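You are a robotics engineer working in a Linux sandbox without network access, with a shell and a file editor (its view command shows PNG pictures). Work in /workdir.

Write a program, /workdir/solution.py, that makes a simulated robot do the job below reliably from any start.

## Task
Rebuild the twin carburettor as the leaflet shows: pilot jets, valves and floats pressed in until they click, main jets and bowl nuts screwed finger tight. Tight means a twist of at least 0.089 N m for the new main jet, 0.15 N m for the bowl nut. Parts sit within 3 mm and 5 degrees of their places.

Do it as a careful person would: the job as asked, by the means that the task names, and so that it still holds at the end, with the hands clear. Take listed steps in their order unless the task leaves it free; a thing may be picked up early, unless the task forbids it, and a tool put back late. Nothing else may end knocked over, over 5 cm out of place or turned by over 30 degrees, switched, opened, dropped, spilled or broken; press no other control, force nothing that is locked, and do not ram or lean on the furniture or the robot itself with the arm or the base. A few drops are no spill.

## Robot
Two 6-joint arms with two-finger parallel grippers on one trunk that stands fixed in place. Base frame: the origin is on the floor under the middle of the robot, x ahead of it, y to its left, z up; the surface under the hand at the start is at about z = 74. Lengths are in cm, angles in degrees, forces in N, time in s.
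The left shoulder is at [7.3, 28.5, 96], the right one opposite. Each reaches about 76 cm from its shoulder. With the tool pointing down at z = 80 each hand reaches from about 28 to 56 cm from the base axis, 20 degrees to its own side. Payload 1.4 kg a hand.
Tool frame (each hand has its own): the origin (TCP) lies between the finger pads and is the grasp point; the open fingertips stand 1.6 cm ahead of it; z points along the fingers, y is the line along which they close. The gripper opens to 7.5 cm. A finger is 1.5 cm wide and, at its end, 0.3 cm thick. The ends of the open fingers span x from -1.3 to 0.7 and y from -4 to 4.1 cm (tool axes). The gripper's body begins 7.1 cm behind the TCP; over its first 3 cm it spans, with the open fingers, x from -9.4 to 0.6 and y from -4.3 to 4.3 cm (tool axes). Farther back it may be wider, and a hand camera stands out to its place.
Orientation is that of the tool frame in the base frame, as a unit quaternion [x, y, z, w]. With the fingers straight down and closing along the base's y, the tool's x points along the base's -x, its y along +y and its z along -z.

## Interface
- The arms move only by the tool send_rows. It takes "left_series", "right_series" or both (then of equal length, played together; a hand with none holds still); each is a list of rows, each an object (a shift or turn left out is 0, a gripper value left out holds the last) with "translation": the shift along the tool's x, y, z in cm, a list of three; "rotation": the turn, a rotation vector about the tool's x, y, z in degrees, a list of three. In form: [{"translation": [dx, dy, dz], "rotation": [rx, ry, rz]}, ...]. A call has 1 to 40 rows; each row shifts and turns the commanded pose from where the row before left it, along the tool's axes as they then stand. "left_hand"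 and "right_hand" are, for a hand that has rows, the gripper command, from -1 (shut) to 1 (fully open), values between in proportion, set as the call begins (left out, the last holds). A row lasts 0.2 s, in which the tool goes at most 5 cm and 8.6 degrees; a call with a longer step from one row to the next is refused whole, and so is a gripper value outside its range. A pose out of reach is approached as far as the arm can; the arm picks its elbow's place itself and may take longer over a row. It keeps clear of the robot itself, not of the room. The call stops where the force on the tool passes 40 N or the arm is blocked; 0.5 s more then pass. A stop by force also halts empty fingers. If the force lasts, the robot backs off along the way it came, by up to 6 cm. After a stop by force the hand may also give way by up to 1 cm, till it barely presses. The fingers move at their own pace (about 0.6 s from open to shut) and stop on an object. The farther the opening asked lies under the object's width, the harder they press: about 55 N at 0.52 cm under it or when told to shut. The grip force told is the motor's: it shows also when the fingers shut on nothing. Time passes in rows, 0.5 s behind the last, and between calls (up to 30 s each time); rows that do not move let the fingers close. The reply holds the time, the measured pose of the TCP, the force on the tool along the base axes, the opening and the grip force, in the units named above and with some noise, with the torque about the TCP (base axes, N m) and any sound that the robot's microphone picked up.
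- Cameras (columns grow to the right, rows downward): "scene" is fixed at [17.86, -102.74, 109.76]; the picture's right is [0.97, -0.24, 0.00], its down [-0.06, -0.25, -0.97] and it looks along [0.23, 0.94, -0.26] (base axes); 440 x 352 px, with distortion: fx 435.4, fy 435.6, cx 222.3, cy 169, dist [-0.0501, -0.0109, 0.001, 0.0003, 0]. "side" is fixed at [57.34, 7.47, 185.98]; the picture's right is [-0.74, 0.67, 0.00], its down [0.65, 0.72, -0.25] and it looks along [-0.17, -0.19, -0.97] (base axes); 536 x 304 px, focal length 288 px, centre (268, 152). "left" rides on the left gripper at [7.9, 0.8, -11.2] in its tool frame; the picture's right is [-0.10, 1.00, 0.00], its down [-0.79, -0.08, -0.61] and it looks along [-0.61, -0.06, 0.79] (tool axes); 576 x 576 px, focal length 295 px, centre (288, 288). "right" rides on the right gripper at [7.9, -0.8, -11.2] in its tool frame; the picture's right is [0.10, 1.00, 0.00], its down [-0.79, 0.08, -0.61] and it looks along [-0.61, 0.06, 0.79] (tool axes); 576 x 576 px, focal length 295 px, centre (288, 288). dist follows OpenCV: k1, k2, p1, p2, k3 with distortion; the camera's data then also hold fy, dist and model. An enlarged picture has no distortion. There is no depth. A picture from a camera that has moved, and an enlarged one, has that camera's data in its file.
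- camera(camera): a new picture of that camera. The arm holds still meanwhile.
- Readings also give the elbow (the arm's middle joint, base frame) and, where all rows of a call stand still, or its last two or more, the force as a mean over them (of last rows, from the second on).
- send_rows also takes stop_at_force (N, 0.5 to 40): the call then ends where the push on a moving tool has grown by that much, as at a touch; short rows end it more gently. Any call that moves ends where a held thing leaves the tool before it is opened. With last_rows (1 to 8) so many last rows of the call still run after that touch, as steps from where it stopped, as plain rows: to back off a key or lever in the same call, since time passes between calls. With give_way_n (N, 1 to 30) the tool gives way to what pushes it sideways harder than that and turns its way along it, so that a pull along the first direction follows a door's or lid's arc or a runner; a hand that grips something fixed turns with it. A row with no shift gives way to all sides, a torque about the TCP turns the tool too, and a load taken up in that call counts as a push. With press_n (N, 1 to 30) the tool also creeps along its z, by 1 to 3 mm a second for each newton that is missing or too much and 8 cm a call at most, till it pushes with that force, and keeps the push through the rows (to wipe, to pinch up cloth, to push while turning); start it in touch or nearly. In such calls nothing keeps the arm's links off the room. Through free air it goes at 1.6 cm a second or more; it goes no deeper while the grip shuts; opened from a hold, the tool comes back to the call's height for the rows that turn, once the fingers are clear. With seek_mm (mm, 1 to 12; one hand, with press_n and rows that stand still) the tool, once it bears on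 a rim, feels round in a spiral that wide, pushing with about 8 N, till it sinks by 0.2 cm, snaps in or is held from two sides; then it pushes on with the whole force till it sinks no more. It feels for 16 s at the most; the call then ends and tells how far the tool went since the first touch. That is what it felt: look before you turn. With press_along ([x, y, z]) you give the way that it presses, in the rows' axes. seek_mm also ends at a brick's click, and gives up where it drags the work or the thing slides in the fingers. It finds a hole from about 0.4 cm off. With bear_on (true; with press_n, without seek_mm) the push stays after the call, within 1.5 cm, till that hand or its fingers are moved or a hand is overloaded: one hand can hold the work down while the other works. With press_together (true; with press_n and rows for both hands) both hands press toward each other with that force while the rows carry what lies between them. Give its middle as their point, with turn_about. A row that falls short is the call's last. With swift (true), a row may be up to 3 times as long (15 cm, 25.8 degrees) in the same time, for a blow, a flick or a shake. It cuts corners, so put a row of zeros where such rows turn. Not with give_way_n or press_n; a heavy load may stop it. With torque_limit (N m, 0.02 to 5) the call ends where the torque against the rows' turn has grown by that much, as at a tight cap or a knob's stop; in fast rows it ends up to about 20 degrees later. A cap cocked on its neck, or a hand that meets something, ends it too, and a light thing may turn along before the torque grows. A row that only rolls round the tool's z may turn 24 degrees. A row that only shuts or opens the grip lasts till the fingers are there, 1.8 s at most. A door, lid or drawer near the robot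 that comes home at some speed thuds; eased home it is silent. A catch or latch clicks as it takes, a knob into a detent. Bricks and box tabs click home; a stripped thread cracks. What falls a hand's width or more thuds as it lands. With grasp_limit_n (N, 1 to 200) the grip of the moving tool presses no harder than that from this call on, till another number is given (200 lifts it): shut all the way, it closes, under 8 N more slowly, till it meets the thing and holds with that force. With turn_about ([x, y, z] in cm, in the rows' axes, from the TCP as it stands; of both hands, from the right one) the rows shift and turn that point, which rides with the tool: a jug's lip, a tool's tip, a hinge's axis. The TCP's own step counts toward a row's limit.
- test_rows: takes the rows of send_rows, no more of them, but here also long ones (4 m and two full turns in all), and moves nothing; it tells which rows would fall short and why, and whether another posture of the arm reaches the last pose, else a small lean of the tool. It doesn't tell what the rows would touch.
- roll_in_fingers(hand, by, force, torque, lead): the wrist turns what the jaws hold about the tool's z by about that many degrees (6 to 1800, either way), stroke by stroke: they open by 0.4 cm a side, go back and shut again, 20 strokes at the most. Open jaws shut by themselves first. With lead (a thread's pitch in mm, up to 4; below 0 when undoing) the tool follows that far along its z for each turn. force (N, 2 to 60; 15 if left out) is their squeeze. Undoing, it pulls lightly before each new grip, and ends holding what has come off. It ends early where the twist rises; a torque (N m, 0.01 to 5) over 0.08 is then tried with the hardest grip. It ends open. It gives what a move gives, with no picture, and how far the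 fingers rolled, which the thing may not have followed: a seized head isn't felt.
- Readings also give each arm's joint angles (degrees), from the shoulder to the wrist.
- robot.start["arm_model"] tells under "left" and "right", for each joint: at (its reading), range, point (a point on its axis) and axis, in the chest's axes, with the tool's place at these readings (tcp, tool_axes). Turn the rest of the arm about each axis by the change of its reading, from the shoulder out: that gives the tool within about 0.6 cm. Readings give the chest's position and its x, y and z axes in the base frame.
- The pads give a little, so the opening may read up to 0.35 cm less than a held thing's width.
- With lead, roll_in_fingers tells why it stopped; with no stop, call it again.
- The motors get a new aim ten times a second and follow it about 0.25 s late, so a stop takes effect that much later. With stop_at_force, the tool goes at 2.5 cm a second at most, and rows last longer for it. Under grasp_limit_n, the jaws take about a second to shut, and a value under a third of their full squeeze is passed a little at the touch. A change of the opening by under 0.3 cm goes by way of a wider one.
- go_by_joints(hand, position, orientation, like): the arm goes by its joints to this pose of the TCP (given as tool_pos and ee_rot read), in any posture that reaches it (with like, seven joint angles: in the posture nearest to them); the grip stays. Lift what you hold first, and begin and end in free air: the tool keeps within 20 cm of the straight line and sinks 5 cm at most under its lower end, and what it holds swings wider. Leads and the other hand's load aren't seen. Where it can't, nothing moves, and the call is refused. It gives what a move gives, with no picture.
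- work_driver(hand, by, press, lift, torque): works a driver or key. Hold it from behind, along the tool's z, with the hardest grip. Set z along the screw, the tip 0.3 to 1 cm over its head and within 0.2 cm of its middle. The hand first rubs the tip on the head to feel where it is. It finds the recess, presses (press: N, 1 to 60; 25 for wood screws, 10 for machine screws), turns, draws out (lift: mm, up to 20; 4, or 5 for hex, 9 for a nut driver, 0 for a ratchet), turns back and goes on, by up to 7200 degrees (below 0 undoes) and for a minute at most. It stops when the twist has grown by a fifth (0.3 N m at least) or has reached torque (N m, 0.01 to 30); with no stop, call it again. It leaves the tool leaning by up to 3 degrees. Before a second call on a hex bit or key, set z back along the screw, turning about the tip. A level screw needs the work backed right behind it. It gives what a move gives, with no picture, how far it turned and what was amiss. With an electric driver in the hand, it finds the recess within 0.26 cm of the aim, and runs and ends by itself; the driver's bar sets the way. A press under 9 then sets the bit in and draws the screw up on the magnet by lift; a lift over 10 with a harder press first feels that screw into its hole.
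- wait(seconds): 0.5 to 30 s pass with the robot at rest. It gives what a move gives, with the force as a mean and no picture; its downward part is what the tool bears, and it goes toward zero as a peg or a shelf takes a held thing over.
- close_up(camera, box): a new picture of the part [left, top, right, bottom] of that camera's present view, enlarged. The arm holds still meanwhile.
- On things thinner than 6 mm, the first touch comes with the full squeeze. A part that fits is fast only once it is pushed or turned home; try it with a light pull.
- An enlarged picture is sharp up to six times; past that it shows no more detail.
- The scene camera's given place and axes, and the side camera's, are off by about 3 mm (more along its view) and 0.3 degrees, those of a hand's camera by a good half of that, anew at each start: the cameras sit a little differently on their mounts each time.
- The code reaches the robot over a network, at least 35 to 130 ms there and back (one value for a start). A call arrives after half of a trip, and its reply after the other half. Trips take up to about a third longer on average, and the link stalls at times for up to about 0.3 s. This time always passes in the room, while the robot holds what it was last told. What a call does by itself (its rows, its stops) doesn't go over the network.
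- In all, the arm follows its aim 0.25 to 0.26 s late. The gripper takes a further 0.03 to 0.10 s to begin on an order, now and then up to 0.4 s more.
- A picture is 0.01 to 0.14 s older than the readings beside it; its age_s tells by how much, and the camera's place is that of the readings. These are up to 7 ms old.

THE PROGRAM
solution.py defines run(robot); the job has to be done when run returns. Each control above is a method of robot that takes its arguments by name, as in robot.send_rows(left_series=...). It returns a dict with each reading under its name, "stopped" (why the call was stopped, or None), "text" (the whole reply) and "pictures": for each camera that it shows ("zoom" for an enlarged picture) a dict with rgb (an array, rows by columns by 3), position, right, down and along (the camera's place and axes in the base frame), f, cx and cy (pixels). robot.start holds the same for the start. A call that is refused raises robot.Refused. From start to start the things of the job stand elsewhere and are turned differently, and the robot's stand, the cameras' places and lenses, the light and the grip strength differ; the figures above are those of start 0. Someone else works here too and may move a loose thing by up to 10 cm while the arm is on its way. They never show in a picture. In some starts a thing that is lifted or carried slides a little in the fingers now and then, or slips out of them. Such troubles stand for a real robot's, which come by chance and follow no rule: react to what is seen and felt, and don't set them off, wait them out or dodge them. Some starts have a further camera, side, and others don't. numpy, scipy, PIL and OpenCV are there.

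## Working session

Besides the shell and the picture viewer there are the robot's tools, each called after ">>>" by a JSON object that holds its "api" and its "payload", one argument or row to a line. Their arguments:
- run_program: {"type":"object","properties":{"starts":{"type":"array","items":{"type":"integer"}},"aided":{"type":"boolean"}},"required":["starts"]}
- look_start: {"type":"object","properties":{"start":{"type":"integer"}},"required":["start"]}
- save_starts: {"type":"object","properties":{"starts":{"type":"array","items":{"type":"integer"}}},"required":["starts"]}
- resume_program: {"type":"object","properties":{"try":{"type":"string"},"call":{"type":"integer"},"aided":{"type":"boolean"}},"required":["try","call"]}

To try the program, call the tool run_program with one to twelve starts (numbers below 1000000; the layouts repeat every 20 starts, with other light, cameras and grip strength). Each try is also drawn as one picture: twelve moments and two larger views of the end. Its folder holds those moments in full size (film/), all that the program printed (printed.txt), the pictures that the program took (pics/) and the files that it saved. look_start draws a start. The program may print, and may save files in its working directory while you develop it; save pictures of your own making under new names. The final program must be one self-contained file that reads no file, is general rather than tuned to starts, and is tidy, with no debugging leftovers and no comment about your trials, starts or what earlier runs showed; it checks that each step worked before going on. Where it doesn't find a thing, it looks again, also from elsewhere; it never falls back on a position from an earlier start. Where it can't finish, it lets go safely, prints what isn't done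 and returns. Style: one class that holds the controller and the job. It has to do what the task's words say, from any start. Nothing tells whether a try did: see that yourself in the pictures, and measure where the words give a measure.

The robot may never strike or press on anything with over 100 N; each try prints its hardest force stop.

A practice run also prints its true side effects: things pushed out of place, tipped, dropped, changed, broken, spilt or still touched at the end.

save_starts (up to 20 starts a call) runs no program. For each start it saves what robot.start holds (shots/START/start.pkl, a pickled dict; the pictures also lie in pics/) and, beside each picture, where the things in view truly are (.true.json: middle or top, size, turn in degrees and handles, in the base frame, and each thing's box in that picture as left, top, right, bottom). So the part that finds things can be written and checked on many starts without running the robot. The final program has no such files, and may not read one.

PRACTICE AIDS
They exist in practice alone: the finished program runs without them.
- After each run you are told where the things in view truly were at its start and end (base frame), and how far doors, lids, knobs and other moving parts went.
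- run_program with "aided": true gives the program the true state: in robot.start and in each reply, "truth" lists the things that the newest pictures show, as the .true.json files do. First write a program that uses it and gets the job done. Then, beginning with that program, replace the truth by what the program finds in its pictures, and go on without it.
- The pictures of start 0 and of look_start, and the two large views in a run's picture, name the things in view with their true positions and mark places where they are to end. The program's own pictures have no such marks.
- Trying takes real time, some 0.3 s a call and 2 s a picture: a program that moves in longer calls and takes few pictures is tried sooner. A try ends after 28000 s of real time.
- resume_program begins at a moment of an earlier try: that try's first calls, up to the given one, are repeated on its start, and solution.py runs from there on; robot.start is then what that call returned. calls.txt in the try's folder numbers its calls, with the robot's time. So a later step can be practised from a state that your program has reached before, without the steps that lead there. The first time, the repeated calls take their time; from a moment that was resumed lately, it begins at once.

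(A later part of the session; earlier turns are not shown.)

```bash
cd /workdir && cat src/h_control.py src/j_job.py
```

```text
from g_planning import *


# ---------------------------------------------------------------- the robot and the job

# Poses of the left tool as x, y, z, yaw and pitch; the right one mirrors them.
PARKED = (22, 45, 100, 43, 5)
OUTLOOKS = ((26, 42, 100, 0, 0), (38, 44, 103, 10, 22), (41, 38, 100, -75, 20), (40, 26, 101, 75, 25),
            (40, 17, 104, -10, 27), (42, 5, 102, -75, 25), (27, 12, 100, 0, 0), (33, 14, 97, -110, 0))


class Rebuilder:
    """Drives the two arms and does the job. A step that does not work out raises RuntimeError."""

    def __init__(self, robot):
        self.robot, self.reading = robot, robot.start
        self.arms = {hand: Record(hand=hand, trim=np.zeros(len(TRIM_SPREAD)), swing=0.0, joints=None, command=None,
                                  lag=np.zeros(6), held=None, mishaps=[]) for hand in HANDS}
        self.things, self.carb, self.clicked = [Record(kind=STAND, pose=np.eye(4), chamber=None)], None, False
        self.chance, self.inspected, self.slides = np.random.default_rng(0), [], 0
        self.note(robot.start)
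        for arm in self.arms.values():
            arm.mount = arm.given_mount = inverse(arm.read) @ camera_pose(robot.start["pictures"][arm.hand])

    # ------------------------------------------------------------ moving

    def note(self, reading):
        self.reading = reading
        self.clicked |= any(line.startswith("heard") and ("snap" in line or "click" in line)
                            for line in reading.get("text", "").splitlines())
        for hand, arm in self.arms.items():
            arm.read = shift(*reading[hand + "_tool_pos"])
            arm.read[:3, :3] = Rotation.from_quat(reading[hand + "_ee_rot"]).as_matrix()
            joints = backward(hand, arm.read)
            if arm.joints is not None:
                arm.swing = float(np.clip(arm.swing + math.degrees(joints[0] - arm.joints[0]) / 0.105, -1, 1))
            arm.joints, arm.opening = joints, reading[hand + "_opening"]
            arm.tool = true_tool(hand, arm.trim, joints, arm.swing)

    def send(self, arm, poses, opening=None, pace=4.0, rest=0, load=0, **options):
        """Leads the tool through these true poses, by at most pace (cm) a row, and then rests for some rows.

        load: the push (N) with which the pads are to bear down there; the soft joints are wound up by that much.
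        Tells whether it got through; a stop is a failure, except at a torque limit or a part that has clicked home.
        """
        steps, command = [], arm.joints if arm.command is None else arm.command
        last = forward(arm.hand, command + arm.lag)
        for pose in poses:
            before, command = command, read_joints(arm.hand, arm.trim, eased(arm, pose), arm.swing)
            if load:
                command += load_torques(arm.hand, backward(arm.hand, pose), apply(pose, PAD), -load * UP) / JOINT_STIFFNESS
            arm.lag = dragged(arm.lag, command, 3 * (command - before))
            aim = forward(arm.hand, command + arm.lag)
            whole = offset(last, aim)
            for between in blend(last, aim, max(1, math.ceil(max(length(whole[:3]) / pace, length(whole[3:]) / 8.4)))):
                steps.append(offset(last, between))
                last = between
        if poses:
            arm.command = command if load else None
        rows = [{"translation": step[:3].tolist(), "rotation": step[3:].tolist()}
                for step in steps + [np.zeros(6)] * rest]
        if opening is not None:
            options[arm.hand + "_hand"] = min(1.0, opening / 3.75 - 1)
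        for first in range(0, len(rows), 40):
            self.note(self.robot.send_rows(**{arm.hand + "_series": rows[first:first + 40]}, **options))
            if why := self.reading["stopped"]:
                arm.command, arm.lag = None, np.zeros(6)
                if "torque grew" in why or load and self.clicked and "blocked" in why:
                    return False
                raise RuntimeError(why)
        arm.lag = dragged(arm.lag, command, 0.4 * (command - arm.joints))
        return True

    def swing_to(self, arm, pose, **options):
        start, end = backward(arm.hand, arm.tool), backward(arm.hand, pose)
        count = 1 + int(np.degrees(abs(end - start).max()) / 5)
        return self.send(arm, [forward(arm.hand, joints) for joints in np.linspace(start, end, count + 1)[1:]], **options)

    # ------------------------------------------------------------ seeing

    def picture(self, arm, box):
        taken = self.robot.close_up(camera=arm.hand, box=box)["pictures"]["zoom"]
        view = Record(hand=arm.hand, rgb=np.asarray(taken["rgb"], np.uint8), f=taken["f"], cache={}, swing=arm.swing,
                      centre=np.array([taken["cx"], taken["cy"]]) - 0.5, opening=arm.opening,
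                      joints=backward(arm.hand, camera_pose(taken) @ inverse(arm.given_mount)))
        return self.placed(view)

    def placed(self, view):
        """Gives the view the camera's true pose, as far as it is known, and the hand as a screen before it."""
        arm = self.arms[view.hand]
        view.tool = true_tool(arm.hand, arm.trim, view.joints, view.swing)
        view.pose = true_camera(view, arm.trim, arm.mount)
        view.screens = [(hand_shape(round(view.opening, 1)), view.tool, 0.05)]
        return view

    def look(self, arm, point, width):
        """An enlarged picture about width (cm) across around the point, or None where that is out of sight."""
        lens = self.robot.start["pictures"][arm.hand]
        local, size = apply(inverse(arm.tool @ arm.mount), point), len(lens["rgb"])
        middle = size / 2 + lens["f"] * local[:2] / max(local[2], 1.0)
        if middle.min() < 0 or middle.max() > size:
            return None
        side = int(np.clip(width * lens["f"] * length(local) / local[2] ** 2, size / 6, size))
        left, top = (int(value) for value in np.clip(middle - side / 2, 0, size - side))
        return self.picture(arm, [left, top, left + side, top + side])

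    def find_mounts(self, views):
        """Shifts each camera on its hand until the open fingertips are seen where they are."""
        for arm in self.arms.values():
            shifts, tips = [], fingertips(arm.opening)
            own = [self.placed(view) for view in views if view.hand == arm.hand]
            for pair in zip(own[0:10:2], own[1:10:2]):
                pair = [Record(**{**vars(view), "pose": inverse(view.tool) @ view.pose, "screens": [], "cache": {}})
                        for view in pair]
                shifts.append(fit(tips, np.eye(4), pair, [0.2] * 3 + [0] * 3, (0.5, 0.4, 0.3, 0.2, 0.1, 0.05)).pose[:3, 3])
            arm.mount = shift(*-np.median(shifts, axis=0)) @ arm.mount

    def survey(self, scatter):
        """Pictures of the whole bench from both hands, taken from poses that stray by scatter (0 to 1)."""
        views = []
        for arm in self.arms.values():
            self.swing_to(arm, self.outlook(arm, *PARKED), opening=7.5)
        for arm in self.arms.values():
            for outlook in OUTLOOKS:
                pose = self.outlook(arm, *outlook + scatter * self.chance.uniform(-1, 1, 5) * [0, 4, 0, 15, 0])
                self.swing_to(arm, forward(arm.hand, within_reach(arm.hand, pose)) if scatter else pose, rest=3)
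                views += [self.picture(arm, [left, 0, left + 300, 300]) for left in (0, 276)]
            self.swing_to(arm, self.outlook(arm, *PARKED))
        return views

    def calibrate(self, views):
        """Finds the joints' offsets and the cameras' true places, and corrects the views by them."""
        self.find_mounts(views)
        matches = bench_matches(views)
        if len(matches) < 60:
            raise RuntimeError("the bench shows too little pattern to calibrate the arms")
        trims = solve_trims(views, matches, {hand: arm.mount for hand, arm in self.arms.items()})
        for hand, arm in self.arms.items():
            arm.trim = trims[hand]
        self.find_mounts(views)
        self.note(self.reading)
        for view in views:
            self.placed(view)

    @staticmethod
    def outlook(arm, x, y, z, yaw, pitch):
        side = 1 if arm.hand == "left" else -1
        return shift(x, side * y, z) @ pointing(side * yaw, pitch)
    # ------------------------------------------------------------ the job

    def next_carry(self, kind, chamber):
        """The part for this chamber and its next carry; of two parts, each goes where it is the easier to bring."""
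        def chain(part, to, relays):
            return best_chain(self.arms.values(), self.others(part), part, self.seat_of(kind, to), relays)

        def trouble(part, to):
            distance = length((part.pose - self.seat_of(kind, to))[:3, 3])
            return min(40, chain(part, to, 0).cost) + distance / 20 - 100 * (distance < 5 and to == chamber)

        parts = self.loose(kind)
        if len(parts) > 1:
            parts.sort(key=lambda part: trouble(part, chamber) - trouble(part, 1 - chamber))
        for part in parts:
            if carries := chain(part, chamber, 3).carries:
                self.show("plan", part, carries)
                return part, carries[0], len(carries) == 1
        self.make_room(parts[0])
        raise RuntimeError(f"a board was in the way of the {kind.name}")

    def fetch(self, kind, chamber):
        """Brings a part of that kind over its seat; gives the arm that holds it."""
        for _ in range(8):
            part, carry, last = self.next_carry(kind, chamber)
            arm = self.use(carry.hand)
            if not self.pick(arm, part, carry):
                continue
            self.bring(arm, seat_station if last else rest_station, carry.end.pose)
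            if last:
                return arm
            self.put_down(arm, carry.end.pose)
        raise RuntimeError(f"the {kind.name} does not get to its seat")

    def install(self, kind, chamber):
        part = self.fitted(kind, chamber)
        if part is None:
            arm = self.fetch(kind, chamber)
            part = arm.held
            self.insert(arm, chamber)
            part.chamber = chamber
        else:
            arm = self.take_head(part) if kind.twist else self.press_again(part)
        if kind.twist:
            arm = self.screw(arm)
        else:
            self.let_go(arm, kind.release, 3)
        self.check_seated(arm, part)
        if kind is VALVE:
            self.check_seated(self.arm_at_work(), self.fitted(TUBE, chamber))

    def free_hand(self, arm):
        """After a failure: draws the hand up, and sets what it still holds down on a free spot."""
        part = arm.held
        arm.mishaps.append(arm.tool)
        self.send(arm, [arm.tool], rest=8)
        if part and arm.opening < part.width / 2:
            arm.held, self.things = None, self.others(part) if part.chamber is None else self.things
        elif part and (part.chamber is not None or arm.opening > part.width):
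            self.let_go(arm, part.kind.release, 2)
        self.send(arm, [forward(arm.hand, within_reach(arm.hand, raised(arm.tool, 3)))], pace=0.8)
        if arm.held:
            self.attempt(self.locate_held, arm)
            station, way = best_refuge(arm, self.others(part))
            self.travel(arm, raised(way.tool, station.lift))
            self.put_down(arm, station.pose)

    def free_hands(self):
        """Tells whether both hands could be emptied and drawn clear."""
        return all([any(self.attempt(self.free_hand, arm) for _ in range(3))
                    for arm in self.arms.values() if arm.held or arm.tool[2, 3] < BENCH + RIM + 8])

    def attempt(self, step, *arguments):
        """Tells whether the step worked out."""
        try:
            step(*arguments)
        except (RuntimeError, self.robot.Refused) as failure:
            print("Setback:", failure)
            self.trace("SETBACK", failure)
            return False
        return True

    def do_step(self, kind, chamber, attempt):
        """Installs a part; it looks over the bench first where none is known, and now and then after a setback."""
        self.trace("=====", kind.name, chamber, attempt)
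        count = sum(thing.kind is kind for thing in self.things)
        if (count < 2 or attempt % 3 == 2) if attempt else not (self.loose(kind) or self.fitted(kind, chamber)):
            self.search(kind, attempt)
        if self.loose(kind) or self.fitted(kind, chamber):
            self.install(kind, chamber)
        else:
            self.look_in_seat(kind, chamber)
        self.save(kind, chamber)

    def look_in_seat(self, kind, chamber):
        """A part that is nowhere on the bench may be in its seat after all."""
        part = Record(kind=kind, pose=self.seat_of(kind, chamber), chamber=chamber, done=False)
        self.things.append(part)
        self.check_seated(None, part)
        part.done = not kind.twist

    def steps_left(self):
        return [step for step in itertools.product(LEAFLET_ORDER, (0, 1)) if not getattr(self.fitted(*step), "done", False)]

    def rebuild(self):
        attempts = collections.Counter()
        while left := self.steps_left():
            kind, chamber = left[0]
            attempt = attempts[kind.name, chamber]
            attempts[kind.name, chamber] += 1
            if attempt == 10 or not (self.attempt(self.do_step, kind, chamber, attempt) or self.free_hands()):
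                break
        if not any(arm.held for arm in self.arms.values()):
            self.attempt(self.use, None)
        print("Not done: " + ", ".join(f"{HANDS[chamber]} {kind.name}" for kind, chamber in left) if left
              else "The carburettor is rebuilt.")


def run(robot):
    Rebuilder(robot).rebuild()
```

```bash
cd /workdir && cat dev/lg dev/sum dev/x_drop.py dev/x_full.py; echo ----; dev/lg 033 3 108 124 220; echo; dev/lg 033 18 104 118 220
```

```text
#!/bin/bash
# dev/lg RUN START FROM TO
awk -v a=$3 -v b=$4 '{n=($1=="#")?$2:$1; if(n+0>=a && n+0<=b) print}' /workdir/runs/$1_start$2/log.txt | sed 's/  */ /g;s/\b0\././g' | cut -c1-${5:-170}
#!/bin/bash
for d in /workdir/runs/$1_start*; do echo "== ${d##*start}"; grep -E "SETBACK|CRASH|END|leant|pop|crack|thud|Error" $d/log.txt | sed 's/; the commanded pose is now the measured one//;s/  */ /g' | cut -c1-${2:-150} | head -${3:-14}; done
import traceback
MAXFAILS=30
def drop(s,part,ch):
    kind=part.kind;s.step=(kind.name,ch)
    carry=best_chain(s.arms.values(),s.others(part),part,s.seat_of(kind,ch),1).carries[0];arm=s.use(carry.hand)
    if not s.pick(arm,part,carry): return
    R=route(arm,raised(carry.leave.tool,carry.end.lift),s.others(part),arm.opening);k=int(len(R)*s.rnd.uniform(.15,.8))
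    s.send(arm,R[:k]);s.send(arm,R[k:k+2],part.width+1);arm.held=None;s.things=s.others(part)
    s.drops.append((kind.name,apply(arm.tool,PAD)));log('DROP',s.drops[-1])
    s.send(arm,[forward(arm.hand,within_reach(arm.hand,raised(arm.tool,5)))])
def run(robot):
    s=Dev(Spy(robot));s.done=[];s.drops=[];s.rnd=np.random.default_rng(START());s.step=('x',0)
    try:
        s.inspect=lambda spot:None
        s.search(FLOAT,0)
        for ch in(0,1):
            for kind in(FLOAT,GASKET,BOWL,NUT):
                P=[p for p in s.loose(kind) if not getattr(p,'was',0)]
                if P: s.attempt(drop,s,min(P,key=lambda p:length((p.pose-s.seat_of(kind,ch))[:3,3])+(ch*2-1)*p.pose[1,3]),ch) or s.free_hands()
            s.search(FLOAT,0)
            log('TRUTH',[(t['name'][-5:],t['centre'],t['tilt']) for t in s.robot.truth.values() if NAMES.get(t['name']) in (FLOAT,GASKET,BOWL,NUT)] if 0 else [(t['name'][-5:],t['centre'],t['tilt']) for t in s.robot.truth.values() if t['name'][-4:] in ('loat','sket','bowl',' nut')])
        for ch in(0,1):
            s.step=('gasket',ch)
            if s.loose(GASKET): log('GASKET',s.attempt(s.install,GASKET,ch) or (s.free_hands(),))
    except Exception: log('CRASH',traceback.format_exc())
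    s.trace('END',len(s.done),'cpu',time.process_time(),'mem',resource.getrusage(0).ru_maxrss//1024)
import traceback
RESUME=None;MAXFAILS=6
def run(robot):
    s=Dev(Spy(robot,int(RESUME.split('state_')[1][:4]) if RESUME else 0));s.done=[]
    try:
        if RESUME: s.restore(RESUME)
        s.rebuild()
    except Exception: log('CRASH',traceback.format_exc())
    pickle.dump(s.robot.fr,open('fr.p','wb'))
    s.trace('END',len(s.done),'cpu',time.process_time(),'mem',resource.getrusage(0).ru_maxrss//1024)
----
109 t212 locate [ .1 -.08 -.09] [ .1 -. -.3] share .82 len 35.3
111 t214 settled 2 [-.03 -.02 .07]
115 t218 settled 4 [-.08 .08 -.04]
116 t218 locate [-.07 .01 .02] [-.1 . -. ] share .78 len 36.4
117 t219 settled 1 [.04 .02 .04]
119 t222 shut .03 .1 [.03 . 3.4 ]
120 t223 SETBACK the fingers missed the bowl nut

106 t195 settled 4 [-.14 . -.01]
107 t195 locate [-.09 .07 .05] [-. -.1 .1] share .68 len 37.1
111 t199 settled 4 [ .02 -.03 .06]
 # 112 send_rows None ['heard: thud']
 # 113 send_rows None ['heard: thud']
113 t202 shut .0 .0 [.09 . 3.42]
114 t203 SETBACK the fingers missed the bowl nut
```

```bash
cd /workdir && cat dev/debug.py; cat src/d_things.py
```

```text
import pickle,time,sys,resource
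cv2.setNumThreads(1)
np.set_printoptions(precision=2,suppress=True,linewidth=200)
def log(*a):
    if 'runs' in os.getcwd():
        with open('log.txt','a') as f: print(*a,file=f)
    else: print(*a)
def pack(v): return {**{k:x for k,x in vars(v).items() if k not in('rgb','cache','screens')},'jpg':cv2.imencode('.jpg',v.rgb[...,::-1],[cv2.IMWRITE_JPEG_QUALITY,96,cv2.IMWRITE_JPEG_SAMPLING_FACTOR,cv2.IMWRITE_JPEG_SAMPLING_FACTOR_444])[1]}
class Spy:
    def __init__(s,r,n=0):
        s.r=r;s.start=r.start;s.Refused=r.Refused;s.n=n;s.truth={};s.now=[];s.take(r.start);s.cmd={};s.fr=[];s.tag=None
        if n: s.start={**s.wait(seconds=.5),'pictures':pickle.load(open('/workdir/shots/0/start.pkl','rb'))['pictures']}
    def take(s,o):
        if o.get('truth'): s.now=o['truth']
        for t in o.get('truth') or []: s.truth[t['name'],tuple(np.round(t['centre']))]=t
    def __getattr__(s,name):
        def f(**k):
            o=getattr(s.r,name)(**k);s.n+=1;s.take(o)
            for h in HANDS:
                if h+'_tool_pos' not in o: continue
                rd=lambda o:np.r_[np.c_[Rotation.from_quat(o[h+'_ee_rot']).as_matrix(),o[h+'_tool_pos']],[[0,0,0,1]]]
                c=s.cmd.get(h,rd(s.start))
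                for row in k.get(h+'_series',[]): c=nudged(c,row['translation']+row['rotation'])
                s.cmd[h]=rd(o) if o.get('stopped') and h+'_series' in k else c
                if h+'_series' in k: s.fr.append((s.n,h,np.degrees(backward(h,s.cmd[h])),np.degrees(backward(h,rd(o))),len(k[h+'_series']),o[h+'_contact_force'],getattr(s,'tag',None)))
            extra=[l for l in o['text'].split('\n') if not l.startswith(('left','right','chest','clock','taken','head'))]
            extra=[l for l in extra if not l.startswith(('stopped','stops so'))]
            if os.path.exists('/workdir/STOP') or os.path.exists('STOP'): raise Exception('STOP')
            if (extra and name not in('close_up','camera')) or o.get('stopped'): log('   #',s.n,name,o.get('stopped'),extra)
            return o
        return f
NAMES={'emulsion tube':TUBE,'new pilot jet':PILOT,'float valve':VALVE,'new main jet':MAIN,'carburettor float':FLOAT,'bowl gasket':GASKET,'carburettor bowl':BOWL,'bowl nut':NUT,'twin carburettor':CARB}
def from_truth(truth):
    T=[Record(kind=STAND,pose=np.eye(4),chamber=None)]
    for t in truth:
        k=NAMES.get(t['name'])
        if k:
            T.append(Record(kind=k,pose=shift(*t['centre'][:2],t['foot_top_z'][0])@turn('z',t['yaw'])@shift(0,-k.middle[1]),chamber=None))
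            if k is GASKET and t['centre'][2]<78: T.append(Record(kind=TRAY,pose=T[-1].pose@shift(-5,-5.8,-1.8),chamber=None))
    return T
def overlay(v,items,size=400,crop=1.0):
    P=[outline(s,p,v,v.screens,most=500).pixels for s,p in items];A=np.vstack(P+[np.zeros((0,2))])
    lo,w=np.zeros(2),v.rgb.shape[1]
    if crop and len(A)>3: w=min(w,max(np.ptp(A,axis=0))*1.3*crop);lo=np.clip((A.min(0)+A.max(0))/2-w/2,0,v.rgb.shape[1]-w)
    k=size/w;im=cv2.warpAffine(v.rgb,np.array([[k,0,-k*lo[0]],[0,k,-k*lo[1]]]),(size,size),flags=cv2.INTER_CUBIC)
    for pts,c in zip(P,[(255,0,0),(0,255,0),(0,128,255)]*9):
        for p in (pts-lo)*k: cv2.circle(im,(int(round(p[0]*8)),int(round(p[1]*8))),4,c,-1,cv2.LINE_AA,3)
    return np.ascontiguousarray(im[::-1,::-1])
KINDS={k.name:k for k in LEAFLET_ORDER+(CARB,TRAY,LEAFLET,STAND)}
lean=lambda t:math.degrees(math.atan2(-t[2,0],-t[2,2]))
def plain(things): return [{**vars(t),'kind':t.kind.name} for t in things]
def unplain(L): return [Record(**{**t,'kind':KINDS[t['kind']]}) for t in L]
class Dev(Rebuilder):
    def trace(s,*a): log('%d t%.0f'%(s.robot.n,s.reading['clock']),*[round(float(x),2) if isinstance(x,float) else x for x in a])
    def show(s,tag,*a):
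        os.makedirs('v',exist_ok=True);n='v/%04d_%s'%(s.robot.n,tag)
        if tag=='plan':
            return s.trace('PLAN',middle_of(a[0]).round(1),'up %.2f'%a[0].pose[2,2],*['[%s %.0f/%.2f>%.0f/%.2f c%.0f @%s]'%(k.hand[0],lean(k.take.tool),k.take.room,lean(k.leave.tool),k.leave.room,k.cost,k.end.pose[:3,3].round(1)) for k in a[1]])
        if tag=='survey':
            if s.carb: pickle.dump(([pack(v) for v in a[0]],plain(s.things),list(s.robot.truth.values()),getattr(s,'drops',[])),open(n+'.p','wb'))
            return
        if tag=='inspect':
            pickle.dump(([pack(v) for v in a[0]],a[1],plain(s.things),s.robot.now),open(n+'.p','wb'))
            return s.trace('INSPECT',a[1].round(1),len(a[0]),*['%s %.2f %s %s;'%(t.kind.name,t.proof,middle_of(t).round(1),t.pose[:3,2].round(1)) for t in sorted(a[2],key=lambda t:-t.proof)[:3]])
        v,shape,before,f=a
        if v is None: return s.trace(tag,'NO VIEW')
        c=shift(*shape.points.mean(0));s.trace(tag,(f.pose@c-before@c)[:3,3],offset(before,f.pose)[3:].round(1),'share %.2f len %.1f'%(f.share,f.length))
        cv2.imwrite(n+'.jpg',overlay(v,[(shape,f.pose)])[...,::-1]);pickle.dump((pack(v),before,f.pose,plain(s.things),s.step),open(n+'.p','wb'))
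    def rel(s,arm,seat):
        P=arm.tool@arm.held.grip;h=heading(arm.tool[:3,1])-90;R=s.reading
        return '%s h %.2f tilt %.1f F %s Tz %s op %.2f'%(turn('z',-h)[:2,:3]@(P-seat)[:3,3],s.height_over(arm,seat),angle(P[:3,2],seat[:3,2]),R.get(arm.hand+'_mean force',R[arm.hand+'_contact_force']),R[arm.hand+'_ft_torque'][2],arm.opening)
    def attempt(s,step,*a):
        ok=super().attempt(step,*a);s.fails=getattr(s,'fails',0)+(not ok)
        if s.fails>=MAXFAILS: raise Exception('too many setbacks')
        return ok
    def survey(s,x):
        s.robot.truth={};return super().survey(x)
    def do_step(s,kind,ch,n):
        s.step=(kind.name,ch)
        return super().do_step(kind,ch,n)
    def save(s,name,ch=None):
        if ch is not None:
            s.done.append(s.step);s.trace('DONE',name.name,ch,'cpu %.0f'%time.process_time(),[(t['centre'],t['tilt']) for t in s.robot.now if NAMES.get(t['name']) is name]);name=name.name.replace(' ','')+str(ch)
        pickle.dump(dict(arms={h:vars(a) for h,a in s.arms.items()},things=plain(s.things),done=s.done),open('state_%04d_%s.p'%(s.robot.n,name),'wb'))
    def restore(s,f):
        d=pickle.load(open(f,'rb'));s.things=unplain(d['things']);s.carb=[t for t in s.things if t.kind is CARB][0];s.done=d['done']
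        for t in s.things: t.done=getattr(t,'done',(t.kind.name,t.chamber) in s.done)
        for h,a in d['arms'].items(): s.arms[h]=Record(**{'lag':np.zeros(6),'mishaps':[],**a})
        s.note(s.reading)
def yaw_of(T): return heading(T[:3,1])-90
def START(): return int(os.getcwd().split('start')[-1].split('_')[0])
from c_vision import *


# ---------------------------------------------------------------- the things of the job

RIM = 10.8
RACK = 3.4
CHAMBERS = (shift(-5.5, 0, RIM), shift(5.5, 0, RIM))
SIDES = (-1, 1)


def frame_pieces(low, high, at=np.eye(4)):
    """The rounded frame that a chamber's wall and a gasket have in common."""
    pieces = [loft([rounded(3.3, 4.2, 0.91, low), rounded(3.3, 4.2, 0.91, high), rounded(2.6, 3.5, 0.53, high),
                    rounded(2.6, 3.5, 0.53, low)], at, solid=False)]
    for half in (at, at @ turn("z", 180)):
        pieces += [block((2.6, 3.3), (-3.5, 3.5), (low, high), half, seen=False),
                   block((-2.6, 2.6), (3.5, 4.2), (low, high), half, seen=False)]
    return pieces


def ear_pieces(height):
    return [lathe([(0.65, 0), (0.65, height), (0.31, height), (0.31, 0)], shift(0, 4.65 * side)) for side in SIDES]


def chamber_pieces(at):
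    pieces = frame_pieces(-0.8, 0, at) + [
        lathe([(0.635, -0.8), (0.635, 1.55), (0.585, 1.6), (0.505, 1.6), (0.395, 1.5)], at),
        lathe([(0.525, -0.8), (0.525, 0.6), (0.375, 0.6), (0.255, 0.5)], at @ shift(0, -1.8)),
        lathe([(0.685, -0.8), (0.685, 0), (0.525, 0), (0.415, -0.1)], at @ shift(0, 1.7)),
        block((-3.2, 3.2), (-4.1, 4.1), (-1.2, -0.8), at, 0.9, seen=False)]
    for side in SIDES:
        dowel, fork = at @ shift(0, 4.65 * side), at @ shift(0.95 * side, 3)
        pieces += [lathe([(0.65, -0.78), (0.65, -0.05), (0.6, 0), (0.25, 0), (0.25, 0.945), (0.1, 1.1)], dowel),
                   block((-0.2, 0.2), (-0.375, 0.375), (-0.8, 0.98), fork),
                   block((-0.2, 0.2), (-0.375, -0.335), (0.98, 1.5), fork),
                   block((-0.2, 0.2), (0.335, 0.375), (0.98, 1.5), fork)]
    return pieces


def body_pieces():
    pieces = [block((-11.2, 11.2), (-7, 5.4), (0, 1.2)), block((-9, 9), (-4.5, 3), (4.5, 8), seen=False)]
    for side in SIDES:
        pieces += [lathe([(4.5, 1.2), (4.5, 2.5), (3, 4.2), (3.2, 9.6)], shift(5.5 * side), seen=False),
                   lathe([(2.5, -5.3), (3, 5.4)], shift(5.5 * side, 0, 6.5) @ turn("x", -90), seen=False)]
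    return pieces


def float_pieces():
    rings = [rounded(0.66 - inset, 2.38 - inset, 0.51 - inset, z)
             for inset, z in ((0.175, 0), (0, 0.175), (0, 2.195), (0.175, 2.37))]
    return [loft(rings, shift(1.695 * side, -0.26)) for side in SIDES] + [
        block((-1.19, 1.19), (1.22, 2.07), (1.85, 2.07)), block((-0.6, 0.6), (2.07, 3.21), (1.87, 2.07)),
        lathe([(0.12, -1.18), (0.12, 1.18)], shift(0, 3, 1.98) @ turn("y", 90))]


def bowl_pieces():
    return ear_pieces(0.4) + [
        loft([rounded(3.3, 4.2, 0.91, 0), rounded(3.3, 4.2, 0.91, 0.4), rounded(2.8, 3.7, 0.65, 0.4),
              *(rounded(2.8 - inset, 3.7 - inset, 0.65 - inset, z)
                for inset, z in ((0, 2.8), (0.04, 2.93), (0.13, 3.04), (0.28, 3.1)))]),
        lathe([(1.31, 3.1), (1.31, 3.5), (1.02, 3.5), (0.93, 3.41)]),
        block((-0.08, 0.08), (1.3, 3.05), (3.1, 3.3)), block((-0.08, 0.08), (-3.05, -1.3), (3.1, 3.3))]


def tray_pieces():
    return [block((-10, 10), (-12, 12), (0, 0.8)), block((-9, 9), (-11.2, -8.4), (0.8, 3.4)),
            lathe([(0.55, 0.8), (0.55, 2.1), (0.45, 2.2)], shift(5, -3.8)),
            *(block((0.8, 9.2), (y - 0.4, y + 0.4), (0.8, 1.8)) for y in (3.1, 8.5)),
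            *(lathe([(radius, 3.39), (radius, 3.4)], shift(x, -9.8))
              for x, radius in ((-6.6, 0.41), (2.2, 0.27), (6.6, 0.42)))]


def finger_pieces(opening, levels, stroke=0):
    """levels: each a z of the tool with the finger's back and front edge and its inner and outer face there."""
    return [loft([rounded((front - back) / 2, (outer - inner) / 2 + stroke / 4, 0, z)
                  + [(front + back) / 2, side * (opening + inner + outer - stroke / 2) / 2, 0]
                  for z, back, front, inner, outer in levels]) for side in SIDES]


def hand_shape(opening, stroke=0):
    """The space that the gripper and its camera take up while the fingers close by stroke from this opening."""
    reach = max(4.7, opening / 2 + 2.7)
    fingers = finger_pieces(opening, ((-6.2, -9.4, 0.7, 0.3, 2.4), (-5.1, -9.4, 0.7, 0.25, 2.4),
                                      (-3.5, -5.5, 0.7, 0.18, 1.5), (-2, -3.85, 0.7, 0.1, 1.0),
                                      (-0.42, -2.22, 0.7, 0.02, 0.62), (1.1, -0.8, 0.7, 0, 0.36),
                                      (1.6, -0.38, 0.63, 0, 0.27)), stroke)
    shape = make_shape(fingers + [
        block((-9.7, 0.9), (-reach, reach), (-8.5, -6.0)), lathe([(3.3, -20), (3.3, -8.3)], shift(-4.4)),
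        block((-1.5, 8.5), (-1.2, 1.2), (-13.2, -11.8)), block((8.3, 10.7), (-2.3, 2.3), (-14, -11.4))], 0.15)
    tip = shape.points[:, 2] > -0.4
    shape.cloud = np.vstack([shape.corners[shape.corners[:, 2] > -7], shape.corners[shape.corners[:, 0] > 8],
                             shape.points[tip], thinned(shape.points[~tip], 2.2)])
    return shape


def fingertips(opening):
    shape = make_shape(finger_pieces(opening, ((-2, -3.85, 0.7, 0.2, 0.94), (-0.42, -2.22, 0.7, 0.02, 0.51),
                                               (1.4, -0.45, 0.7, -0.01, 0.19), (1.6, -0.1, 0.55, 0.03, 0.19))), 0.04)
    tip = shape.points[:, 2] > -0.3
    shape.points, shape.tangents, shape.faces = shape.points[tip], shape.tangents[tip], shape.faces[tip]
    return contour_of(shape)


def make_kind(name, pieces, spacing, ring=(), **traits):
    """A kind of thing, with its origin at its foot. The traits of a part are:

    ring: the heights between which it wears a black sealing ring.
    seat: its place in a chamber. period: the turn after which it looks the same (0 if round).
    holds: where the pads may take it, each with the turn of the hand and the width there.
    makeshifts: heights and widths of further holds that only serve to move it about.
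    squeeze: the grip (N). release: how far the fingers may open in the chamber.
    graze: how far the hand's outline, which is drawn generously, may overlap the chamber's at the seat.
    pins: the points that have to meet the chamber's holes, dowels or forks. entry: how far over its seat they first do.
    sink: how far it has to go on from there to count as entered. outlook: how wide a picture shows its seat's setting.
    push: the most that may be needed to click it in (N). twist: the torque that screws it tight, with a margin (N m).
    thread: how far over its seat the thread begins.
    lying: the height of its foot and its lean when it is on its side. hole: its place in a board's rack.
    """
    shape = make_shape(pieces, spacing)
    low, high = shape.corners.min(0), shape.corners.max(0)
    cloud = np.vstack([thinned(shape.corners, 2 * spacing), thinned(shape.points[shape.sharp], 4 * spacing)])
    usual = {"seat": None, "period": 0, "makeshifts": [], "squeeze": 30, "release": 0.8, "graze": 0.15,
             "pins": [(0, 0, 0)], "sink": 0.4, "outlook": 8, "push": 0, "twist": 0, "thread": 0, "lying": None, "hole": None,
             "floors": ()}
    return Record(name=name, pieces=pieces, shape=shape, contour=contour_of(shape, ring), cloud=cloud,
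                  middle=(low + high) / 2, height=high[2], size=length(high - low), **{**usual, **traits})


TUBE = make_kind("emulsion tube", [lathe([
    (0.26, 0), (0.375, 0.12), (0.375, 2.3), (0.55, 2.3), (0.55, 2.44), (0.52, 2.47), (0.55, 2.5), (0.55, 3.155),
    (0.52, 3.2), (0.375, 3.2), (0.275, 3.1)])], 0.04,
    seat=shift(0, 0, -0.7), holds=[((0, 0, 2.75), 0, 1.1)], makeshifts=[(0.4, 0.75), (1.4, 0.75), (3.2, 1.1)],
    release=0.3, entry=2.3, lying=(0.37, 85.6), hole=(-6.6, -9.8, RACK))
PILOT = make_kind("pilot jet", [lathe([
    (0.14, 0), (0.24, 0.1), (0.24, 1.2), (0.382, 1.2), (0.422, 1.24), (0.422, 2.155), (0.382, 2.2), (0.075, 2.2),
    (0.075, 2.19)]), lathe([(0.26, 0.89), (0.26, 1.05)])], 0.04,
    ring=(0.89, 1.05), seat=shift(0, -1.8, -0.6), holds=[((0, 0, 1.78), 0, 0.84)], makeshifts=[(0.4, 0.5), (2.15, 0.84)],
    release=0.3, entry=1.2, push=16, lying=(0.42, 90), hole=(2.2, -9.8, RACK))
VALVE = make_kind("float valve", [lathe([
    (0.28, 0), (0.4, 0.12), (0.4, 0.78), (0.46, 0.78), (0.5, 0.82), (0.5, 1.54), (0.46, 1.58), (0.16, 1.58),
    (0.16, 1.68), (0.1, 1.74)]), lathe([(0.415, 0.36), (0.415, 0.56)])], 0.04,
    ring=(0.36, 0.56), seat=shift(0, 1.7, -0.78), holds=[((x, 0, 1.52), 0, 1.0) for x in (0, -0.13, 0.13)],
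    makeshifts=[(0.12, 0.82), (1.15, 1.0), (1.65, 1.0)],
    release=0.14, graze=0.01, entry=0.78, sink=-0.1, push=22, lying=(0.5, 90), hole=(6.6, -9.8, RACK))
MAIN = make_kind("main jet", [
    lathe([(0.17, 0), (0.25, 0.08), (0.25, 0.6)]), lathe([(0.08, 1.49), (0.08, 1.5)]),
    loft([hexagon(0.78, 0.6), hexagon(0.9, 0.66), hexagon(0.9, 1.44), hexagon(0.78, 1.5)])], 0.04,
    seat=shift(0, 0, 1.9), period=60, holds=[((0, 0, 1.12), 0, 0.9)], makeshifts=[(0.1, 0.5), (1.5, 0.9)],
    entry=0.6, sink=0.2, twist=0.18, thread=0.24, lying=(0.45, 90), hole=(-2.2, -9.8, RACK))
FLOAT = make_kind(
    "float", float_pieces(), 0.1, seat=shift(0, 0, -0.75), period=360,
    holds=[((0, 1.0, 1.4), 90 * side, 4.7) for side in SIDES], pins=[(0.95 * side, 3, 1.98) for side in SIDES],
    entry=0.75, sink=0.2, outlook=14, push=13)
GASKET = make_kind(
    "gasket", frame_pieces(0, 0.2) + ear_pieces(0.2), 0.1, seat=shift(), period=180, holds=[((0, 0, 0.15), 90, 6.6)],
    squeeze=6, pins=[(0, 4.65 * side, 0) for side in SIDES], entry=1.65, sink=0.9, outlook=16)
BOWL = make_kind(
    "bowl", bowl_pieces(), 0.12, seat=shift(0, 0, 0.2), period=180, holds=[((0, 0, 1.8), 90, 5.6)],
    pins=[(0, 4.65 * side, 0) for side in SIDES], entry=1.45, sink=1.0, outlook=40)
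NUT = make_kind("bowl nut", [
    lathe([(0.85, 0), (0.9, 0.05), (0.9, 2.77), (1.25, 2.77), (1.25, 2.89), (1.21, 2.93)]),
    lathe([(0.74, 0), (0.74, 0.01)]), loft([hexagon(1.7, 2.93), hexagon(1.7, 3.86), hexagon(1.58, 3.93)])], 0.06,
    seat=shift(0, 0, 0.93), period=60, holds=[((0, 0, 3.45), 0, 1.7)], makeshifts=[(0.6, 1.8), (1.6, 1.8)],
    entry=2.77, outlook=16, twist=0.3, thread=0.46, lying=(0.89, 82.7))
LEAFLET_ORDER = (TUBE, PILOT, VALVE, MAIN, FLOAT, GASKET, BOWL, NUT)

CHAMBER_PIECES = [piece for at in CHAMBERS for piece in chamber_pieces(at)]
CARB = make_kind("carburettor", CHAMBER_PIECES + body_pieces(), 0.1, period=360, floors=(1.2,))
TRAY = make_kind("parts board", tray_pieces(), 0.3, period=360, floors=(0.8, 1.8, RACK),
                 holds=[((x, -9.8, 2.6), yaw, 2.8) for x in (-4.4, 0, 2.2, 4.4) for yaw in (0, 180)])
LEAFLET = make_kind("leaflet", [block((0, 0.2), (-21, 21), (0, 30), shift(0, 0, 0.2) @ turn("y", 30))], 0.3, period=360)
STAND = make_kind("robot's stand", [block((-12, 16), (-43, 43), (83, 89))], 0.5)
WRIST = make_kind("wrist", [lathe([(4, 0), (4, 11)]), block((-11, 0), (-4, 4), (-3.6, 7))], 0.5)


def lies(kind, pose):
    return kind.lying is not None and abs(pose[2, 2]) < 0.7


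def on_its_side(kind):
    return shift(-kind.height / 2, 0, kind.lying[0]) @ turn("y", kind.lying[1])


def squared(kind, pose):
    """The pose of a part that lies, rolled so that its x points down: the fingers will roll it as they need."""
    return pose @ turn("z", heading(-pose[2, :2])) if lies(kind, pose) else pose


def twisted_like(kind, pose, other):
    """The pose, turned about its axis as near to the other as will do just as well for that kind."""
    twist = heading((inverse(pose) @ aimed(other, pose[:3, 2]))[:3, 0])
    return pose @ turn("z", twist - wrap(twist, kind.period) if kind.period >= 180 else twist)


def looks(kind, pose):
    """The edges to look for: on a turned part that lies, the shine runs lengthwise and drowns the creases."""
    return kind.contour if lies(kind, pose) else kind.shape


@functools.lru_cache(maxsize=2)
def assembly(seated):
    """The chambers with their large parts, given as pairs of a name and a chamber."""
    return make_shape(CHAMBER_PIECES + [
        loft(piece.rings, CHAMBERS[chamber] @ kind.seat @ piece.at, piece.seen, piece.solid)
        for kind in LEAFLET_ORDER for chamber in (0, 1) if (kind.name, chamber) in seated for piece in kind.pieces], 0.08)
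```

```bash
cd /workdir && sed -n 112,121p runs/033_start3/calls.txt | cut -c1-400; sed -n 108,115p runs/033_start18/calls.txt | cut -c1-400; dev/lg 033 9 214 228 220; dev/lg 033 3 215 226 220; grep -h "shut" runs/033_start*/log.txt | awk '{print $4}' | sort -n | tr '\n' ' '; ls runs/033_start3 runs/033_start3/v | head -80
```

```text
112 215.1 s send_rows
113 216.1 s send_rows
114 216.9 s send_rows
115 217.7 s send_rows
116 217.7 s close_up
117 218.8 s send_rows
118 220.9 s send_rows
119 222.1 s send_rows
120 223.1 s send_rows
121 225.5 s send_rows
108 196.6 s send_rows
109 197.5 s send_rows
110 198.6 s send_rows
111 199.4 s send_rows
112 200.5 s send_rows
113 201.7 s send_rows
114 202.8 s send_rows
115 205.2 s send_rows
214 t369 shut 5.56 26.0 [ . -. 1.73]
221 t390 locate [ .08 -.07 -.03] [-.2 -.1 1.9] share .66 len 35.8
223 t393 settled 2 [-.08 -.07 .03]
225 t395 settled 2 [ .05 -.05 -.01]
226 t395 locate [-.03 -.04 -.02] [ . .1 -.2] share .30 len 12.8
226 t395 SETBACK the bowl nut is not seen between the fingers
216 t393 settled 2 [.01 .05 .08]
217 t394 shut 5.55 26.3 [. .02 1.72]
 # 220 send_rows None ['heard: thud']
223 t402 locate [1.68 1.34 .03] [ .1 .2 13.9] share .06 len 38.6
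223 t402 SETBACK the bowl nut is not where it was
0.0 0.03 1.59 1.59 1.6 1.6 1.6 1.6 1.61 1.62 4.61 4.61 4.61 4.62 4.62 4.62 4.62 4.63 4.63 4.63 4.65 5.55 5.55 5.56 5.56 5.56 5.56 5.56 5.56 5.57 5.57 5.57 5.63 6.55 6.55 6.55 6.55 6.55 6.55 6.55 6.55 6.55 6.56 6.56 6.56 6.56 6.56 runs/033_start3:
calls.txt
film
film.png
log.txt
pics
printed.txt
solution.py
state_0054_search.p
state_0175_search.p
state_0278_search.p
v

runs/033_start3/v:
0056_locate.jpg
0056_locate.p
0062_locate.jpg
0062_locate.p
0073_locate.jpg
0073_locate.p
0080_locate.jpg
0080_locate.p
0095_locate.jpg
0095_locate.p
0098_locate.jpg
0098_locate.p
0109_locate.jpg
0109_locate.p
0116_locate.jpg
0116_locate.p
0175_survey.p
0177_locate.jpg
0177_locate.p
0182_locate.jpg
0182_locate.p
0193_locate.jpg
0193_locate.p
0199_locate.jpg
0199_locate.p
0207_locate.jpg
0207_locate.p
0214_locate.jpg
0214_locate.p
0223_locate.jpg
0223_locate.p
0278_survey.p
0280_locate.jpg
0280_locate.p
0287_locate.jpg
0287_locate.p
0294_held.jpg
0294_held.p
0295_carb.jpg
0295_carb.p
0300_carb.jpg
0300_carb.p
0309_carb.jpg
0309_carb.p
0310_locate.jpg
0310_locate.p
```

```bash
cd /workdir && cat dev/x_eject.py; for r in 028 029 030 031; do for d in runs/${r}_*; do echo == $d; cut -c1-170 $d/log.txt | head -24; done; done; cat dev/ov; rm -f pics/m.jpg; dev/ov 033 3:116,223 18:107 9:221,226
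```

```text
import traceback
MAXFAILS=6
def run(robot):
    s=Dev(Spy(robot,309));s.done=[];s.restore('/workdir/runs/027_start26/state_0272_pilotjet1.p');s.step=('float valve',0)
    arm=s.arms['right'];arm.command=None;part=min(s.loose(VALVE),key=lambda t:-t.pose[1,3]);part.pose=shift(38.15,9.43,77.3)
    try:
        s.locate(arm,part,.6);log('now',apply(inverse(part.pose)@arm.tool,PAD),apply(inverse(part.pose)@arm.tool,TIP),lean(arm.tool))
        yaw=yaw_of(arm.tool)
        for z in (1.2,1.3,1.38,1.44,1.5,1.55,1.6,1.65,1.7):
            s.locate(arm,part,.6);part.pose=shift(*part.pose[:3,3])@turn('z',yaw)
            s.settle(arm,part.pose@hold_pose(((0,0,z),0,1),0,30),.04,.04)
            s.locate(arm,part,.6);part.pose=shift(*part.pose[:3,3])@turn('z',yaw)
            s.grasp(arm,part,1.0,30);s.locate_held(arm);log('   after',apply(inverse(part.grip),PAD),s.reading['right_contact_force'],[t['centre'] for t in s.robot.now if 'valve' in t['name']])
            s.send(arm,[],2.0,rest=2);arm.held=None
    except Exception: log('CRASH',traceback.format_exc()[-200:])
== runs/028_start26
== runs/029_start26
311 t626 locate [-0.04  0.02  0.04] [0.3 0.  0. ] share 0.67 len 19.0
now [0.06 0.03 1.56] [[-0.06  0.68  1.58]
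 [ 0.1  -0.18  1.07]] 30.497505646440224
312 t626 locate [-0.    0.01 -0.  ] [ 0.  0. -0.] share 0.67 len 19.0
CRASH ~~~~~~~^^^^^^^^^^^^^^^^^^^^^^^^^^^^^^^^^^^^^^^^^^^^^^^^^^^^^
  File "solution.py", line 1636, in settle
    raise RuntimeError("something holds the hand up")
RuntimeError: something holds the hand up

== runs/030_start26
311 t626 locate [-0.04  0.02  0.04] [0.3 0.  0. ] share 0.67 len 19.0
now [0.07 0.02 1.56] [[-0.06  0.68  1.58]
 [ 0.1  -0.18  1.07]] 30.497505646440224
312 t626 locate [-0.  0. -0.] [ 0.  0. -0.] share 0.67 len 19.0
316 t630 settled 4 [ 0.04 -0.06 -0.04]
317 t630 locate [ 0.03 -0.01  0.04] [-0.  -0.3  0. ] share 0.65 len 18.8
318 t632 shut 0.86 26.7 [0.08 0.   1.2 ]
319 t632 held [-0.02  0.05 -0.04] [-0.  -0.5  0. ] share 0.60 len 14.4
   after [ 0.03 -0.01  1.24] [0.2, 0.6, 1.0] [[37.5, 9.6, 78.3], [46.7, -49.5, 74.9]]
321 t633 locate [-0.09  0.03 -0.05] [-0.  -0.3  0. ] share 0.63 len 18.8
324 t636 settled 3 [-0.02 -0.03 -0.04]
325 t636 locate [ 0.01 -0.02  0.01] [ 0.  -0.3  0. ] share 0.63 len 18.8
326 t637 shut 0.83 40.1 [0.04 0.   1.33]
327 t637 held [ 0.   -0.   -0.06] [-0.6 -0.4 -0. ] share 0.60 len 14.5
   after [ 0.04 -0.    1.39] [2.3, 2.1, 0.1] [[37.6, 9.7, 78.3], [46.7, -49.5, 74.9]]
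329 t638 locate [ 0.15  0.02 -0.01] [-0.  -0.3 -0. ] share 0.65 len 18.9
333 t642 settled 4 [-0.    0.07 -0.01]
334 t642 locate [0.02 0.03 0.03] [-0.  -0.3 -0. ] share 0.64 len 18.8
335 t644 shut 0.85 39.3 [-0.09 -0.    1.36]
336 t644 held [ 0.01 -0.03 -0.17] [-0.2 -0.3 -0. ] share 0.59 len 14.7
   after [-0.06 -0.01  1.53] [1.1, 0.4, -0.7] [[37.7, 9.7, 78.3], [46.7, -49.5, 74.9]]
338 t645 locate [ 0.02  0.05 -0.01] [-0.  -0.3  0. ] share 0.64 len 18.9
347 t653 settled 9 [0.13 0.08 0.09]
348 t653 locate [-0.04  0.01 -0.01] [ 0.  -0.3 -0. ] share 0.64 len 18.9
== runs/031_start26
#!/bin/bash
# dev/ov RUN START:n,n ... overlays
r=$1; shift; F=""
for a in "$@"; do s=${a%%:*}; for n in $(echo ${a#*:} | tr , ' '); do F="$F $(ls /workdir/runs/${r}_start$s/v/$(printf %04d $n)_*.jpg)"; done; done
rm -f /workdir/pics/m.jpg; python /workdir/dev/mont.py /workdir/pics/m.jpg 4 380 0 $Fcut: runs/028_start26/log.txt: No such file or directory
cut: runs/031_start26/log.txt: No such file or directory
```

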